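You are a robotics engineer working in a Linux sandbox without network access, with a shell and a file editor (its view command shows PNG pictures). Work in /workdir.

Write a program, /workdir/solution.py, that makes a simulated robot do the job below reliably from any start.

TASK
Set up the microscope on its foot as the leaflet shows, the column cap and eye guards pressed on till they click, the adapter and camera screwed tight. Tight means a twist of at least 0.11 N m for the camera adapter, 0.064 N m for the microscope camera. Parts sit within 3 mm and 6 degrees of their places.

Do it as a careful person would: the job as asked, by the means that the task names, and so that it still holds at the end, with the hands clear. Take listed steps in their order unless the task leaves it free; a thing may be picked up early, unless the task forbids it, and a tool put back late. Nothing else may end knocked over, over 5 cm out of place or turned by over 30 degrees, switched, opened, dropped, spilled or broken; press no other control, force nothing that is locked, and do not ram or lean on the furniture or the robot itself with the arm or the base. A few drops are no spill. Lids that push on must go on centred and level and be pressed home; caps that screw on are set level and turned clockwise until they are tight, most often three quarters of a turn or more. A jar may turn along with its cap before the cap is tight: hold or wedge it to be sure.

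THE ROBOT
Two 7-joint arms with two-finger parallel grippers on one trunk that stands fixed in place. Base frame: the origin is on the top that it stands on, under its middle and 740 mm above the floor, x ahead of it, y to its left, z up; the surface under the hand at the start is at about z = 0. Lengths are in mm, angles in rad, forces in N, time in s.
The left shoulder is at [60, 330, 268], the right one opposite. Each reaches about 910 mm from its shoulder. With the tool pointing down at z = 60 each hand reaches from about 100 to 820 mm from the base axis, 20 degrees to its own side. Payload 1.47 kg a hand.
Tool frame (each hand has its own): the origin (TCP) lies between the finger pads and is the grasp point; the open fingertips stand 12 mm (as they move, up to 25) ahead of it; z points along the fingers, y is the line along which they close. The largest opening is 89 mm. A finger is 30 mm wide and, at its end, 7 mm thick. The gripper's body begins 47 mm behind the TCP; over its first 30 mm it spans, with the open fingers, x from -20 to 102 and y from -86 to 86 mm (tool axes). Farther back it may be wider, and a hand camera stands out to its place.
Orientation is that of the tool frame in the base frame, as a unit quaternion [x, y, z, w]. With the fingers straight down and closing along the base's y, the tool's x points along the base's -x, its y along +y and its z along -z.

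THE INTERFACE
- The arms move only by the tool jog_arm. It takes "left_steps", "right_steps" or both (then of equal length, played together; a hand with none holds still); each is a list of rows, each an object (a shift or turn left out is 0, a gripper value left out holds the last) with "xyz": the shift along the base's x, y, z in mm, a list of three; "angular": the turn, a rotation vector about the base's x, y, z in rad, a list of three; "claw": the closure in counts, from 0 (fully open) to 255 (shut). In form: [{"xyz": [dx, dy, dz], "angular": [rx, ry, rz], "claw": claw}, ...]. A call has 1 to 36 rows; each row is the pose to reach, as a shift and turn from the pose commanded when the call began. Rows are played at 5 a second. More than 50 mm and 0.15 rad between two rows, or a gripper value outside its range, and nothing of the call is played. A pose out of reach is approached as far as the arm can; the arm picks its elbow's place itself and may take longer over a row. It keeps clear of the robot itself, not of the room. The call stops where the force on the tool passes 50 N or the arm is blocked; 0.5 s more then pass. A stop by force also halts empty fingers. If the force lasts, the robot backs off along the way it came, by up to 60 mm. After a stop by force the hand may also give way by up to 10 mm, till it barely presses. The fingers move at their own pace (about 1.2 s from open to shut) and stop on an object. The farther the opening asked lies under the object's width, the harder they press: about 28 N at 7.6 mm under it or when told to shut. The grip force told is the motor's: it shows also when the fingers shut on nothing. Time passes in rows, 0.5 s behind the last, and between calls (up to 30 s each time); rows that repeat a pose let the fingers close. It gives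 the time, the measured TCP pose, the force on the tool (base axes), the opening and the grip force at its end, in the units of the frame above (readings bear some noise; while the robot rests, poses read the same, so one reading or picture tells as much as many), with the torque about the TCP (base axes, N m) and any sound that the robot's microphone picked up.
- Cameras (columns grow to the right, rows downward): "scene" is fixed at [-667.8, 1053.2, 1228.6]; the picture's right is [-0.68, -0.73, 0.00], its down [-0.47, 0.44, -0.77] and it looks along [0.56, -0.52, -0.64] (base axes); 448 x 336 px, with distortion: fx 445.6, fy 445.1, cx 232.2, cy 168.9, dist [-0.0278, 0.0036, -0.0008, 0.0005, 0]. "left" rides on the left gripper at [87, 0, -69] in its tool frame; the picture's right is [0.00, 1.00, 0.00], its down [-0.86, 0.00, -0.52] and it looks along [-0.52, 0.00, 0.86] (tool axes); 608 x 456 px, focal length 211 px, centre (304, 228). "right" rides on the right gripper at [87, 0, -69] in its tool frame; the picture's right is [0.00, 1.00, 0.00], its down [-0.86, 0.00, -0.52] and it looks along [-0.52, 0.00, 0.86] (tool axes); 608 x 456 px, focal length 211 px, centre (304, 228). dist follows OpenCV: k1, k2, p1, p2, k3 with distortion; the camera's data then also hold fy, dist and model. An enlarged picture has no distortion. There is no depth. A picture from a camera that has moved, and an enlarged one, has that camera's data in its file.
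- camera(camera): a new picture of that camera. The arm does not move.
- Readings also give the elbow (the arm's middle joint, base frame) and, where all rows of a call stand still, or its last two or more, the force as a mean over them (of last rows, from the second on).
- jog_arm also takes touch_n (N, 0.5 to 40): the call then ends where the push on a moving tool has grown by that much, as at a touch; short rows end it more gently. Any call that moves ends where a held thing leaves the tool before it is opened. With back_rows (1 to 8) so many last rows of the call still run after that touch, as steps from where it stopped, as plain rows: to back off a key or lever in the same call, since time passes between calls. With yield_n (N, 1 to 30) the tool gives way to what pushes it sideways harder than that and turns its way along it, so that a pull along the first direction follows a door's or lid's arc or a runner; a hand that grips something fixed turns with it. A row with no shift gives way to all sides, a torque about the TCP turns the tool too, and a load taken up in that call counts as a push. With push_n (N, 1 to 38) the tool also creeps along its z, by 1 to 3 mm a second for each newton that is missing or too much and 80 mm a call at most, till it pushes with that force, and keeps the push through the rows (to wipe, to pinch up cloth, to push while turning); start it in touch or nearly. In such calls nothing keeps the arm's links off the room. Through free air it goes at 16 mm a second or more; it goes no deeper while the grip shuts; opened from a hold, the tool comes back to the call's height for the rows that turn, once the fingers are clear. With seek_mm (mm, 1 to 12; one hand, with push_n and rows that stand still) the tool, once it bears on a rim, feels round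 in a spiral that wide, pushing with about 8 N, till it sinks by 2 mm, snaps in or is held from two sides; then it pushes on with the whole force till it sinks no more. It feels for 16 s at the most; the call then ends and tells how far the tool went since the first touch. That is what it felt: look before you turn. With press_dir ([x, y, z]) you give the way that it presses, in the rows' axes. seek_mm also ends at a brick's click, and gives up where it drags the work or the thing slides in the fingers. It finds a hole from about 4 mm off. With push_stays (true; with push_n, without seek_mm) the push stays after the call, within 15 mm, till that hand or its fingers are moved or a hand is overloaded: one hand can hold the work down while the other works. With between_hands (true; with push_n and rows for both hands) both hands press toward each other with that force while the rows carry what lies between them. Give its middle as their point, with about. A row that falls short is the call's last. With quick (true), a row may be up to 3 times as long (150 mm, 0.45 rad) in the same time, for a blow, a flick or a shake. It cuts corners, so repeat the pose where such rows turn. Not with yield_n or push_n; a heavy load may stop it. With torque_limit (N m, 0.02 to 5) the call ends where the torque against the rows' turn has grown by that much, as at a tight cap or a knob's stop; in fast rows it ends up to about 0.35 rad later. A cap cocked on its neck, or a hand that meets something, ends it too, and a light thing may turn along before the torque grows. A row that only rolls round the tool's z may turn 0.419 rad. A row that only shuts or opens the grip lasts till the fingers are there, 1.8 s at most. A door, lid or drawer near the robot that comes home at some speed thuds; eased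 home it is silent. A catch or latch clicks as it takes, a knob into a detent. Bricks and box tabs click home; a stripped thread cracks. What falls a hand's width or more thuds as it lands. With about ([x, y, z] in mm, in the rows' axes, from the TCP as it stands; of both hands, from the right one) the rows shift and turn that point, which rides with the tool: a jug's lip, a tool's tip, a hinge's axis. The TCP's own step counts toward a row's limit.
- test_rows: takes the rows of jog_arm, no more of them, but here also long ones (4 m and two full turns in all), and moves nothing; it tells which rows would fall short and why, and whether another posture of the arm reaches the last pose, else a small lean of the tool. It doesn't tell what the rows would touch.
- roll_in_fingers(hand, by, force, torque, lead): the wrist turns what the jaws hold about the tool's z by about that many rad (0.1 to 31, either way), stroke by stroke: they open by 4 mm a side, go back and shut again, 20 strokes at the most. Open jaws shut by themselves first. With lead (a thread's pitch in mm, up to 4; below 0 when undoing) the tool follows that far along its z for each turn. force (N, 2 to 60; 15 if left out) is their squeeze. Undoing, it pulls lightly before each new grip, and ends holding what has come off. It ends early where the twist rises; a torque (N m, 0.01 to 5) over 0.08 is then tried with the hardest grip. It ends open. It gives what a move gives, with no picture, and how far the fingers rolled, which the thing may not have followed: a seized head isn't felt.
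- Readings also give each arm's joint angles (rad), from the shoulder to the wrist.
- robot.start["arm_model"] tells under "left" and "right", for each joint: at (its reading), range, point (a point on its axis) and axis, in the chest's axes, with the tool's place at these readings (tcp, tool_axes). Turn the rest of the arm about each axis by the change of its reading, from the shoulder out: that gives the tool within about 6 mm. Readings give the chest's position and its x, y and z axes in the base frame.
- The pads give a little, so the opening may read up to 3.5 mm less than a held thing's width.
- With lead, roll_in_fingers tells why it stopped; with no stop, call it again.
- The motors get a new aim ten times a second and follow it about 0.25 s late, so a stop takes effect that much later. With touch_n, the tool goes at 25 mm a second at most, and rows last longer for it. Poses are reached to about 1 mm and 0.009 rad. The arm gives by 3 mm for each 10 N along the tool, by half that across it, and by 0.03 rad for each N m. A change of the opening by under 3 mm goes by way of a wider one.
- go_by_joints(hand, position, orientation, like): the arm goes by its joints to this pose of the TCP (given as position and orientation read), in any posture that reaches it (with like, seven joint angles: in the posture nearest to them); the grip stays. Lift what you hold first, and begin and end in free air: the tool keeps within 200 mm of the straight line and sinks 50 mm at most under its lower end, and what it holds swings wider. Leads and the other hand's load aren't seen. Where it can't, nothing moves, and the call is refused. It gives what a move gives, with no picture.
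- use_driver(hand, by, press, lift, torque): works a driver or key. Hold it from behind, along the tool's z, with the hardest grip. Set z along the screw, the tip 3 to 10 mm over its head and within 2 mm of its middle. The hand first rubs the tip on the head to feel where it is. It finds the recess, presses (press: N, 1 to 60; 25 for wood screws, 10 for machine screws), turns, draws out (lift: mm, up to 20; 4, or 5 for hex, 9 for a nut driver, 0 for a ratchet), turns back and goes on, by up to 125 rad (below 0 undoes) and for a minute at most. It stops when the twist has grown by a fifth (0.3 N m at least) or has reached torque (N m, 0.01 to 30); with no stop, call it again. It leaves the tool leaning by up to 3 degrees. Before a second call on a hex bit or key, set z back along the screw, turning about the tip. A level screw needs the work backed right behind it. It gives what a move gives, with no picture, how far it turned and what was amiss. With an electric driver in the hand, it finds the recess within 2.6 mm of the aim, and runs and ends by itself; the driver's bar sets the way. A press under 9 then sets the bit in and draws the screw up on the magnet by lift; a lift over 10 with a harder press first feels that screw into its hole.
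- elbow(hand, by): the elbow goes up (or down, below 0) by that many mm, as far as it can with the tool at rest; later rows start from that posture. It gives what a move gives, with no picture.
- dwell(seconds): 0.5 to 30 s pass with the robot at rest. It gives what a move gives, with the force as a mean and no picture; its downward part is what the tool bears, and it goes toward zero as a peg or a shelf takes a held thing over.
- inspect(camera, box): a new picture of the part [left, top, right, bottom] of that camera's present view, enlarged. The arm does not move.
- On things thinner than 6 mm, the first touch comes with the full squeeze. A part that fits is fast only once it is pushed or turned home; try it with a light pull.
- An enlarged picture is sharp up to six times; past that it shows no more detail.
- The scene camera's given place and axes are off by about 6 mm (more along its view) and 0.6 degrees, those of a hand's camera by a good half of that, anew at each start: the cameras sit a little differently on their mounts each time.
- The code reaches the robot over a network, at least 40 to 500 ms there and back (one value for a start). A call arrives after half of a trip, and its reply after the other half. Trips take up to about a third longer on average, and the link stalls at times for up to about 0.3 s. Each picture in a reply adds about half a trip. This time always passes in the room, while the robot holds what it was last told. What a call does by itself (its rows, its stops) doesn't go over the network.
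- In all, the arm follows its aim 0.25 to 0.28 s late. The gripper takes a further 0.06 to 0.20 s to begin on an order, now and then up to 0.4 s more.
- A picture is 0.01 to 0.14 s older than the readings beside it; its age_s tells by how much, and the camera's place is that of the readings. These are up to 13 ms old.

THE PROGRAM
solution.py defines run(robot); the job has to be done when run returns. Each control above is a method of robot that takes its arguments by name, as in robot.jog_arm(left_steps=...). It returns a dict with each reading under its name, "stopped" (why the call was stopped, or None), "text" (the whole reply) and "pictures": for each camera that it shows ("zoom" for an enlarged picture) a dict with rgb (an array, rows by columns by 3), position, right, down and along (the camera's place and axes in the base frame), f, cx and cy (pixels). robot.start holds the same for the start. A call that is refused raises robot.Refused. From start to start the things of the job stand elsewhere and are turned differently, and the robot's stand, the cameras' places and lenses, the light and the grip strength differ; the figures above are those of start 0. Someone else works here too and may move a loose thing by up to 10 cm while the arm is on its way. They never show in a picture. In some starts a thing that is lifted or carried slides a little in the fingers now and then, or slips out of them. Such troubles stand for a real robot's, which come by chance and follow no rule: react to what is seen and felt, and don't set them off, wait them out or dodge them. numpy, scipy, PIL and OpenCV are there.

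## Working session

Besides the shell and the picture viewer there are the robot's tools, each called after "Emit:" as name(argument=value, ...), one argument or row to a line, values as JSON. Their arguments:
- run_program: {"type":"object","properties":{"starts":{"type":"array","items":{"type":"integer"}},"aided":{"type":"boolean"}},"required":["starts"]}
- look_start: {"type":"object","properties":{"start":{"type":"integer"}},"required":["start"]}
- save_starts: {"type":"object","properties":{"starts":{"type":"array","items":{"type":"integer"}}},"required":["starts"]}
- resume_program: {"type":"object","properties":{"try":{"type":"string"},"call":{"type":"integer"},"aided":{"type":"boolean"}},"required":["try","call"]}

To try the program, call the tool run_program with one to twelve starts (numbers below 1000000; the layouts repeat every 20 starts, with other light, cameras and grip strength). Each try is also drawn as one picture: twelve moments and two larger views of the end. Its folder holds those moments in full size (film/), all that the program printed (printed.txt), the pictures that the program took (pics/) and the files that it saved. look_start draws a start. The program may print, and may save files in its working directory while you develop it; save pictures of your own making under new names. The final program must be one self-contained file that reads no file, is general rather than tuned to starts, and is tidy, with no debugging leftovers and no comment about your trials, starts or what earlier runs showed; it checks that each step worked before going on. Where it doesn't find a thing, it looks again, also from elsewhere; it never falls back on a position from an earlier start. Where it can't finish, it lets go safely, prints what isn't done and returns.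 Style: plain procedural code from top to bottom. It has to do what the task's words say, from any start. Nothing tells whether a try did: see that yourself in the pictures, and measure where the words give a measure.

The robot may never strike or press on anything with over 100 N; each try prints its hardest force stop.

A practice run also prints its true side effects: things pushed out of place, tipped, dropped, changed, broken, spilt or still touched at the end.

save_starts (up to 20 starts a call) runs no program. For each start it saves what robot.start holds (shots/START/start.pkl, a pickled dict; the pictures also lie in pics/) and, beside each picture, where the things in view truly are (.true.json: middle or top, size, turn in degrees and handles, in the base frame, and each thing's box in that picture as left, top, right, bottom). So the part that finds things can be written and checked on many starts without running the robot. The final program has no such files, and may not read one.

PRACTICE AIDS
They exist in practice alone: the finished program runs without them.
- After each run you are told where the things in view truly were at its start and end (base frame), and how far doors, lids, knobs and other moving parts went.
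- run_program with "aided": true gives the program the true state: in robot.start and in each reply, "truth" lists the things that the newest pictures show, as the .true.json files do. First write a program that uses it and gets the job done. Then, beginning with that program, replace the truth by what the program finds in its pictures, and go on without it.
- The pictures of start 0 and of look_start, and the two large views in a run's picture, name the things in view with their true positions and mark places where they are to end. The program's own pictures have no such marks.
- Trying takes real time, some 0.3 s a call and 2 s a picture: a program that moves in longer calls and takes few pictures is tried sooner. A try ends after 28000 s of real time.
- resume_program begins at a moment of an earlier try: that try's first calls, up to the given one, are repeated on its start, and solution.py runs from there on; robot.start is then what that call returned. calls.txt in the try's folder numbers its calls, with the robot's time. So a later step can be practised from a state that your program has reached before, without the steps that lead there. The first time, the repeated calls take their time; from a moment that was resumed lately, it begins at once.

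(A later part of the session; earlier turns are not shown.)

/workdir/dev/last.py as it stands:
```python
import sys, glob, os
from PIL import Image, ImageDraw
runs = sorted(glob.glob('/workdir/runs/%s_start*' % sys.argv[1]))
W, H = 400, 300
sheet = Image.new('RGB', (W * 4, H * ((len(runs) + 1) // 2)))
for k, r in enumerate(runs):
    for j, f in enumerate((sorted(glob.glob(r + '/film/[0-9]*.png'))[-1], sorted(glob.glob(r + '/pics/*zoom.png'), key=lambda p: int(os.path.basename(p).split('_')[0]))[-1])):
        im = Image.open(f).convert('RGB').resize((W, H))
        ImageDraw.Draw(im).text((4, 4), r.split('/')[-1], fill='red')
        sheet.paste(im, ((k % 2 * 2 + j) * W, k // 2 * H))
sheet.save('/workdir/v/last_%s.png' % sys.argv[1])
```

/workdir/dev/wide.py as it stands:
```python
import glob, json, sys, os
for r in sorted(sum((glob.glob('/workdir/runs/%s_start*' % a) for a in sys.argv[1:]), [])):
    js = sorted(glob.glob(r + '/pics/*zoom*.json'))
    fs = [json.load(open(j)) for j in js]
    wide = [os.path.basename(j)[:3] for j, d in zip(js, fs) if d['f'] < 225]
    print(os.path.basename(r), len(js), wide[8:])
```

View /workdir/v/last_039.png

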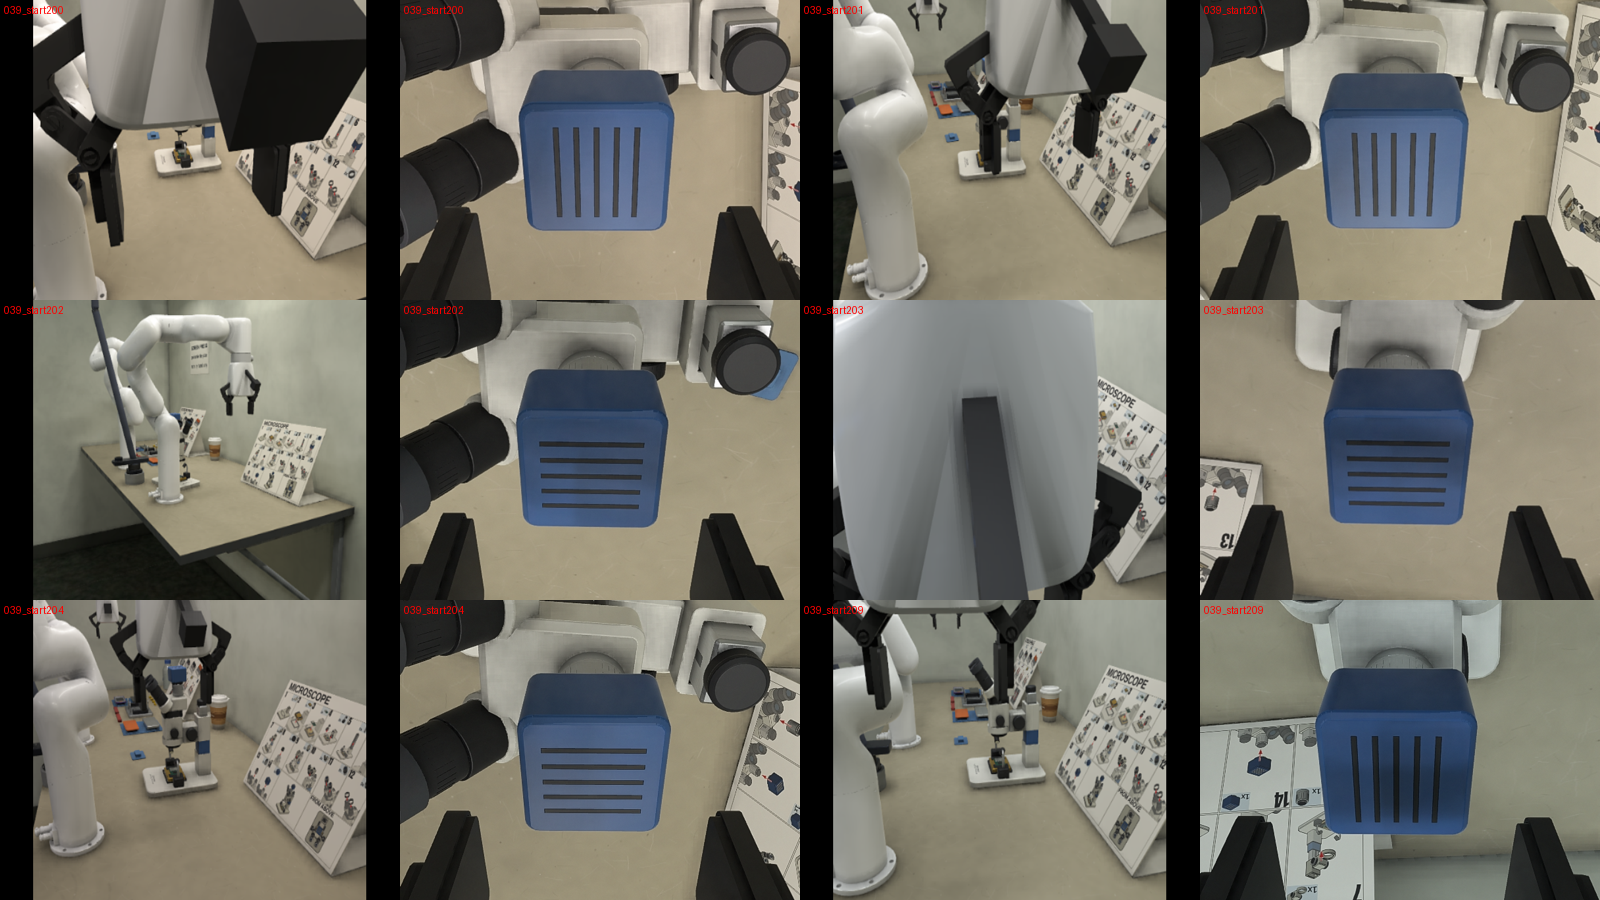

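Emit:
run_program(
  starts=[205,206,207,208,210,211,212],
)

```text
start 205: the program ran to its end; ended at 1078 s after 512 calls; force stops 0; side effects: none; picture: runs/040_start205/film.png
truly, at the start (base frame, mm): microscope foot middle [401.0, -344.0, 39.0], turned -92.0 degrees; board clamp middle [214.0, -303.0, 8.0], turned -125.0 degrees; practice board middle [272.0, -95.0, 14.0], turned -90.0 degrees; spot lamp middle [351.0, -48.0, 34.0], turned 138.0 degrees; spot lamp middle [433.0, 58.0, 34.0], turned -163.0 degrees; microscope column middle [383.0, -186.0, 97.0], turned -40.0 degrees; spacer sleeve middle [166.0, -86.0, 18.0], turned 153.0 degrees; focus bracket middle [553.0, -94.0, 32.0], turned 83.0 degrees; zoom body middle [394.0, -641.0, 48.0], turned -41.0 degrees; prism head middle [421.0, -523.0, 35.0], turned 172.0 degrees; microscope eyepiece middle [413.0, -740.0, 25.0], turned -54.0 degrees; microscope eyepiece middle [220.0, -515.0, 25.0], turned 4.0 degrees; column cap middle [641.0, -276.0, 7.0], turned -68.0 degrees; eye guard middle [255.0, -571.0, 7.0], turned 127.0 degrees; eye guard middle [156.0, -416.0, 7.0], turned -143.0 degrees; camera adapter middle [120.0, -578.0, 18.0], turned 166.0 degrees
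truly, at the end (base frame, mm): microscope foot middle [401.0, -344.0, 39.0], turned -92.0 degrees; board clamp middle [387.0, -344.0, 26.0], turned 88.0 degrees; practice board middle [387.0, -344.0, 32.0], turned -92.0 degrees; spot lamp middle [388.0, -287.0, 52.0], turned -92.0 degrees; spot lamp middle [385.0, -401.0, 52.0], turned 88.0 degrees; microscope column middle [481.0, -346.0, 115.0], turned 88.0 degrees; spacer sleeve middle [481.0, -346.0, 96.0], turned 89.0 degrees; focus bracket middle [427.0, -345.0, 145.0], turned -92.0 degrees; zoom body middle [385.0, -344.0, 151.0], turned -95.0 degrees; prism head middle [378.0, -344.0, 219.0], turned -95.0 degrees; microscope eyepiece middle [336.0, -372.0, 248.0], turned -20.0 degrees; microscope eyepiece middle [341.0, -310.0, 248.0], turned 54.0 degrees; column cap middle [480.0, -346.0, 211.0], turned -65.0 degrees; eye guard middle [321.0, -370.0, 269.0], turned 119.0 degrees; eye guard middle [326.0, -309.0, 269.0], turned 110.0 degrees; camera adapter middle [405.0, -346.0, 251.0], turned 180.0 degrees
The microscope is set up.

start 206: the program ran to its end; ended at 1422 s after 578 calls; force stops 0; side effects: none; picture: runs/040_start206/film.png
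truly, at the start (base frame, mm): microscope foot middle [349.0, -97.0, 39.0], turned -89.0 degrees; board clamp middle [327.0, 221.0, 8.0], turned -115.0 degrees; practice board middle [222.0, 155.0, 14.0], turned -90.0 degrees; spot lamp middle [444.0, 164.0, 34.0], turned -72.0 degrees; spot lamp middle [386.0, 320.0, 34.0], turned -134.0 degrees; spacer sleeve middle [521.0, 116.0, 18.0], turned 18.0 degrees; focus bracket middle [392.0, 47.0, 32.0], turned -89.0 degrees; zoom body middle [339.0, -398.0, 48.0], turned 59.0 degrees; prism head middle [392.0, -258.0, 35.0], turned -94.0 degrees; microscope eyepiece middle [216.0, -217.0, 25.0], turned 103.0 degrees; microscope eyepiece middle [226.0, -342.0, 25.0], turned 2.0 degrees; column cap middle [117.0, 211.0, 7.0], turned -69.0 degrees; eye guard middle [233.0, -493.0, 7.0], turned 169.0 degrees; eye guard middle [127.0, -178.0, 7.0], turned -164.0 degrees; camera adapter middle [159.0, -92.0, 18.0], turned 73.0 degrees; microscope camera middle [210.0, -430.0, 20.0], turned 0.0 degrees
truly, at the end (base frame, mm): microscope foot middle [349.0, -97.0, 39.0], turned -89.0 degrees; board clamp middle [334.0, -98.0, 26.0], turned -89.0 degrees; practice board middle [334.0, -98.0, 32.0], turned -89.0 degrees; spot lamp middle [333.0, -41.0, 52.0], turned -89.0 degrees; spot lamp middle [335.0, -155.0, 52.0], turned 91.0 degrees; microscope column middle [428.0, -95.0, 115.0], turned 91.0 degrees; spacer sleeve middle [429.0, -96.0, 96.0], turned -89.0 degrees; focus bracket middle [374.0, -96.0, 145.0], turned -89.0 degrees; zoom body middle [333.0, -97.0, 151.0], turned 90.0 degrees; prism head middle [327.0, -97.0, 219.0], turned -89.0 degrees; microscope eyepiece middle [288.0, -129.0, 248.0], turned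 -43.0 degrees; microscope eyepiece middle [287.0, -66.0, 248.0], turned -158.0 degrees; column cap middle [427.0, -95.0, 211.0], turned -114.0 degrees; eye guard middle [272.0, -129.0, 269.0], turned -80.0 degrees; eye guard middle [271.0, -67.0, 269.0], turned -110.0 degrees; camera adapter middle [353.0, -97.0, 251.0], turned -8.0 degrees
The microscope is set up.

start 207: the program ran to its end; ended at 1208 s after 527 calls; force stops 0; side effects: none; picture: runs/040_start207/film.png
truly, at the start (base frame, mm): microscope foot middle [373.0, -38.0, 39.0], turned -90.0 degrees; board clamp middle [229.0, 111.0, 8.0], turned 61.0 degrees; practice board middle [272.0, 205.0, 14.0], turned -90.0 degrees; spot lamp middle [575.0, 189.0, 34.0], turned -172.0 degrees; spot lamp middle [331.0, 360.0, 34.0], turned 54.0 degrees; microscope column middle [638.0, 250.0, 97.0], turned -51.0 degrees; spacer sleeve middle [503.0, 120.0, 18.0], turned -36.0 degrees; focus bracket middle [635.0, 60.0, 32.0], turned 26.0 degrees; zoom body middle [177.0, -5.0, 48.0], turned 77.0 degrees; prism head middle [444.0, -216.0, 35.0], turned -116.0 degrees; microscope eyepiece middle [203.0, -139.0, 25.0], turned -116.0 degrees; column cap middle [136.0, 129.0, 7.0], turned -174.0 degrees; eye guard middle [169.0, -394.0, 7.0], turned 83.0 degrees; eye guard middle [429.0, -464.0, 7.0], turned 119.0 degrees; camera adapter middle [284.0, -159.0, 18.0], turned 160.0 degrees; microscope camera middle [379.0, -392.0, 20.0], turned -131.0 degrees
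truly, at the end (base frame, mm): microscope foot middle [373.0, -38.0, 39.0], turned -90.0 degrees; board clamp middle [358.0, -38.0, 26.0], turned 90.0 degrees; practice board middle [358.0, -38.0, 32.0], turned -89.0 degrees; spot lamp middle [358.0, 19.0, 52.0], turned -90.0 degrees; spot lamp middle [359.0, -95.0, 52.0], turned 91.0 degrees; microscope column middle [453.0, -37.0, 115.0], turned -90.0 degrees; spacer sleeve middle [453.0, -37.0, 96.0], turned -90.0 degrees; focus bracket middle [398.0, -37.0, 145.0], turned -90.0 degrees; zoom body middle [357.0, -38.0, 151.0], turned -91.0 degrees; prism head middle [351.0, -38.0, 219.0], turned -90.0 degrees; microscope eyepiece middle [311.0, -69.0, 248.0], turned -73.0 degrees; eye guard middle [296.0, -7.0, 269.0], turned 149.0 degrees; eye guard middle [296.0, -69.0, 269.0], turned 35.0 degrees; camera adapter middle [377.0, -38.0, 251.0], turned -35.0 degrees; microscope camera middle [377.0, -38.0, 283.0], turned 87.0 degrees; clamp bar middle [250.0, 680.0, 5.0], turned 0.0 degrees
The microscope is set up.

start 208: the program ran to its end; ended at 1664 s after 668 calls; force stops 0; side effects: none; picture: runs/040_start208/film.png
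truly, at the start (base frame, mm): microscope foot middle [380.0, -237.0, 39.0], turned -79.0 degrees; board clamp middle [123.0, -176.0, 8.0], turned 30.0 degrees; practice board middle [272.0, 55.0, 14.0], turned -90.0 degrees; spot lamp middle [554.0, -47.0, 34.0], turned 32.0 degrees; spot lamp middle [418.0, 60.0, 34.0], turned -107.0 degrees; microscope column middle [361.0, 107.0, 97.0], turned -80.0 degrees; spacer sleeve middle [633.0, 6.0, 18.0], turned -27.0 degrees; focus bracket middle [397.0, -53.0, 32.0], turned -92.0 degrees; zoom body middle [278.0, -473.0, 48.0], turned -90.0 degrees; prism head middle [429.0, -429.0, 35.0], turned 71.0 degrees; microscope eyepiece middle [183.0, -579.0, 25.0], turned 104.0 degrees; microscope eyepiece middle [501.0, -552.0, 25.0], turned 70.0 degrees; column cap middle [254.0, 142.0, 7.0], turned -78.0 degrees; eye guard middle [495.0, -616.0, 7.0], turned 103.0 degrees; eye guard middle [214.0, -256.0, 7.0], turned 167.0 degrees; camera adapter middle [142.0, -263.0, 18.0], turned -106.0 degrees
truly, at the end (base frame, mm): microscope foot middle [380.0, -237.0, 39.0], turned -79.0 degrees; board clamp middle [366.0, -239.0, 26.0], turned 101.0 degrees; practice board middle [366.0, -239.0, 32.0], turned -79.0 degrees; spot lamp middle [355.0, -184.0, 52.0], turned -78.0 degrees; spot lamp middle [377.0, -295.0, 52.0], turned 101.0 degrees; microscope column middle [458.0, -221.0, 115.0], turned 101.0 degrees; spacer sleeve middle [458.0, -221.0, 96.0], turned -79.0 degrees; focus bracket middle [405.0, -232.0, 145.0], turned -79.0 degrees; zoom body middle [365.0, -241.0, 151.0], turned -80.0 degrees; prism head middle [358.0, -242.0, 219.0], turned -79.0 degrees; microscope eyepiece middle [325.0, -280.0,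 248.0], turned 151.0 degrees; microscope eyepiece middle [314.0, -219.0, 248.0], turned -109.0 degrees; column cap middle [457.0, -221.0, 211.0], turned -102.0 degrees; eye guard middle [310.0, -283.0, 269.0], turned 106.0 degrees; eye guard middle [298.0, -222.0, 269.0], turned -79.0 degrees; camera adapter middle [384.0, -237.0, 251.0], turned -71.0 degrees
The microscope is set up.

start 210: the program ran to its end; ended at 1036 s after 485 calls; force stops 0; side effects: none; picture: runs/040_start210/film.png
truly, at the start (base frame, mm): microscope foot middle [293.0, 67.0, 39.0], turned -89.0 degrees; board clamp middle [476.0, 388.0, 8.0], turned 95.0 degrees; practice board middle [272.0, 305.0, 14.0], turned -90.0 degrees; spot lamp middle [449.0, 308.0, 34.0], turned 175.0 degrees; spot lamp middle [546.0, 255.0, 34.0], turned -32.0 degrees; microscope column middle [531.0, 502.0, 97.0], turned -62.0 degrees; spacer sleeve middle [567.0, 173.0, 18.0], turned -74.0 degrees; focus bracket middle [356.0, 210.0, 32.0], turned -89.0 degrees; zoom body middle [231.0, -137.0, 48.0], turned -177.0 degrees; prism head middle [465.0, -250.0, 35.0], turned 87.0 degrees; microscope eyepiece middle [435.0, -346.0, 25.0], turned 40.0 degrees; microscope eyepiece middle [319.0, -139.0, 25.0], turned 109.0 degrees; column cap middle [335.0, 445.0, 7.0], turned 66.0 degrees; eye guard middle [240.0, -261.0, 7.0], turned -143.0 degrees; eye guard middle [385.0, -135.0, 7.0], turned -89.0 degrees; camera adapter middle [141.0, -229.0, 18.0], turned -88.0 degrees
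truly, at the end (base frame, mm): microscope foot middle [293.0, 67.0, 39.0], turned -89.0 degrees; board clamp middle [278.0, 66.0, 26.0], turned -88.0 degrees; practice board middle [278.0, 66.0, 32.0], turned -88.0 degrees; spot lamp middle [279.0, 10.0, 52.0], turned 92.0 degrees; spot lamp middle [277.0, 124.0, 52.0], turned -88.0 degrees; microscope column middle [372.0, 69.0, 115.0], turned -89.0 degrees; spacer sleeve middle [372.0, 69.0, 96.0], turned 92.0 degrees; focus bracket middle [318.0, 68.0, 145.0], turned -88.0 degrees; zoom body middle [276.0, 68.0, 151.0], turned 89.0 degrees; prism head middle [270.0, 68.0, 219.0], turned -89.0 degrees; microscope eyepiece middle [231.0, 36.0, 248.0], turned -25.0 degrees; column cap middle [371.0, 69.0, 211.0], turned 55.0 degrees; eye guard middle [214.0, 98.0, 269.0], turned 178.0 degrees; eye guard middle [216.0, 36.0, 269.0], turned 162.0 degrees; camera adapter middle [297.0, 68.0, 251.0], turned 92.0 degrees; microscope camera middle [296.0, 68.0, 283.0], turned -3.0 degrees
The microscope is set up.

start 211: the program ran to its end; ended at 2018 s after 973 calls; force stops 0; side effects: none; picture: runs/040_start211/film.png
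truly, at the start (base frame, mm): microscope foot middle [263.0, -260.0, 39.0], turned 94.0 degrees; board clamp middle [138.0, -110.0, 8.0], turned 12.0 degrees; practice board middle [272.0, 5.0, 14.0], turned -90.0 degrees; spot lamp middle [428.0, 111.0, 34.0], turned -149.0 degrees; spot lamp middle [535.0, 10.0, 34.0], turned 167.0 degrees; microscope column middle [293.0, 121.0, 97.0], turned -81.0 degrees; spacer sleeve middle [479.0, -251.0, 18.0], turned 0.0 degrees; focus bracket middle [647.0, -108.0, 32.0], turned -169.0 degrees; zoom body middle [223.0, -418.0, 48.0], turned -20.0 degrees; prism head middle [364.0, -423.0, 35.0], turned -178.0 degrees; microscope eyepiece middle [223.0, -659.0, 25.0], turned 115.0 degrees; microscope eyepiece middle [443.0, -682.0, 25.0], turned 139.0 degrees; column cap middle [356.0, -86.0, 7.0], turned 79.0 degrees; eye guard middle [449.0, -522.0, 7.0], turned 118.0 degrees; eye guard middle [383.0, -683.0, 7.0], turned 93.0 degrees; camera adapter middle [406.0, -595.0, 18.0], turned 65.0 degrees
truly, at the end (base frame, mm): microscope foot middle [262.0, -258.0, 39.0], turned 95.0 degrees; board clamp middle [277.0, -256.0, 26.0], turned -85.0 degrees; practice board middle [278.0, -256.0, 32.0], turned 95.0 degrees; spot lamp middle [272.0, -200.0, 52.0], turned -84.0 degrees; spot lamp middle [282.0, -313.0, 52.0], turned 95.0 degrees; microscope column middle [183.0, -266.0, 115.0], turned -85.0 degrees; spacer sleeve middle [183.0, -266.0, 96.0], turned -85.0 degrees; focus bracket middle [237.0, -261.0, 145.0], turned 95.0 degrees; zoom body middle [278.0, -256.0, 151.0], turned 96.0 degrees; prism head middle [284.0, -255.0, 219.0], turned 97.0 degrees; microscope eyepiece middle [327.0, -282.0, 248.0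], turned 168.0 degrees; microscope eyepiece middle [320.0, -220.0, 248.0], turned 26.0 degrees; column cap middle [184.0, -265.0, 211.0], turned 158.0 degrees; eye guard middle [342.0, -280.0, 269.0], turned -86.0 degrees; eye guard middle [335.0, -218.0, 269.0], turned -173.0 degrees; camera adapter middle [307.0, -488.0, 20.0], turned 169.0 degrees
Not done: adapter, camera

start 212: the program ran to its end; ended at 1291 s after 560 calls; force stops 0; side effects: none; picture: runs/040_start212/film.png
truly, at the start (base frame, mm): microscope foot middle [388.0, -45.0, 39.0], turned 17.0 degrees; board clamp middle [162.0, 41.0, 8.0], turned 53.0 degrees; practice board middle [272.0, 205.0, 14.0], turned -90.0 degrees; spot lamp middle [406.0, 133.0, 34.0], turned 90.0 degrees; spot lamp middle [430.0, 297.0, 34.0], turned 58.0 degrees; microscope column middle [340.0, 215.0, 97.0], turned 138.0 degrees; spacer sleeve middle [348.0, 356.0, 18.0], turned 173.0 degrees; focus bracket middle [655.0, 123.0, 32.0], turned 153.0 degrees; zoom body middle [207.0, -102.0, 48.0], turned 170.0 degrees; prism head middle [370.0, -260.0, 35.0], turned -176.0 degrees; microscope eyepiece middle [285.0, -357.0, 25.0], turned 24.0 degrees; microscope eyepiece middle [472.0, -320.0, 25.0], turned 101.0 degrees; column cap middle [200.0, 188.0, 7.0], turned 65.0 degrees; eye guard middle [247.0, -211.0, 7.0], turned 86.0 degrees; eye guard middle [386.0, -368.0, 7.0], turned 179.0 degrees; camera adapter middle [201.0, -397.0, 18.0], turned -171.0 degrees
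truly, at the end (base frame, mm): microscope foot middle [388.0, -45.0, 39.0], turned 17.0 degrees; board clamp middle [392.0, -60.0, 26.0], turned 17.0 degrees; practice board middle [392.0, -60.0, 32.0], turned 17.0 degrees; spot lamp middle [338.0, -76.0, 52.0], turned 16.0 degrees; spot lamp middle [446.0, -42.0, 52.0], turned -163.0 degrees; microscope column middle [365.0, 31.0, 115.0], turned -163.0 degrees; spacer sleeve middle [364.0, 31.0, 96.0], turned -163.0 degrees; focus bracket middle [381.0, -21.0, 145.0], turned 17.0 degrees; zoom body middle [393.0, -61.0, 151.0], turned -167.0 degrees; prism head middle [395.0, -66.0, 219.0], turned 14.0 degrees; microscope eyepiece middle [374.0, -112.0, 248.0], turned -85.0 degrees; microscope eyepiece middle [435.0, -97.0, 248.0], turned -127.0 degrees; column cap middle [365.0, 30.0, 211.0], turned 108.0 degrees; eye guard middle [378.0, -127.0, 269.0], turned 49.0 degrees; eye guard middle [438.0, -112.0, 269.0], turned 179.0 degrees; camera adapter middle [388.0, -41.0, 251.0], turned 128.0 degrees
The microscope is set up.
```

```bash
cd /workdir; python dev/wide.py 040; python dev/last.py 040; ls runs/040_start211/pics/*zoom.png | xargs -n1 basename | cut -c1-3 | tr '\n' ' '
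```

```text
040_start205 67 []
040_start206 75 ['100']
040_start207 72 ['103']
040_start208 87 ['316']
040_start210 68 []
040_start211 251 ['100', '101', '102', '512', '531', '545', '561', '574', '593', '613', '625', '640', '648', '667', '686', '700', '713', '722', '730', '737', '760', '767', '780', '796', '805', '826', '834', '852', '866', '874', '891', '899', '907', '923', '939', '948', '968', '976', '983']
040_start212 79 ['101']
004 006 009 013 015 020 025 027 033 039 045 071 092 100 100 100 100 100 101 101 101 102 102 102 102 102 103 103 107 113 123 127 135 147 155 163 173 183 191 202 210 217 225 234 244 254 263 269 278 287 293 302 306 316 321 330 339 344 351 361 366 374 382 387 396 405 411 421 429 436 444 449 458 468 476 485 494 499 504 512 513 514 515 521 525 531 532 533 534 541 545 546 547 548 553 557 561 562 564 565 570 574 575 576 583 587 593 594 595 596 601 606 613 614 615 616 621 625 626 627 628 633 640 641 642 648 649 650 651 656 661 667 669 670 671 676 680 686 687 688 693 700 701 702 703 713 714 715 716 722 723 724 725 730 731 732 733 737 738 739 740 746 755 760 761 762 767 768 769 770 775 780 781 782 783 788 792 796 797 798 805 806 807 808 814 821 826 827 828 829 834 835 836 837 842 847 852 853 854 855 861 866 867 868 869 874 875 876 877 883 887 891 892 893 894 899 900 901 902 907 908 909 910 917 923 924 925 930 939 940 941 942 948 949 950 951 956 960 968 969 970 971 976 977 978 983 984 985 986 991 995 
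```

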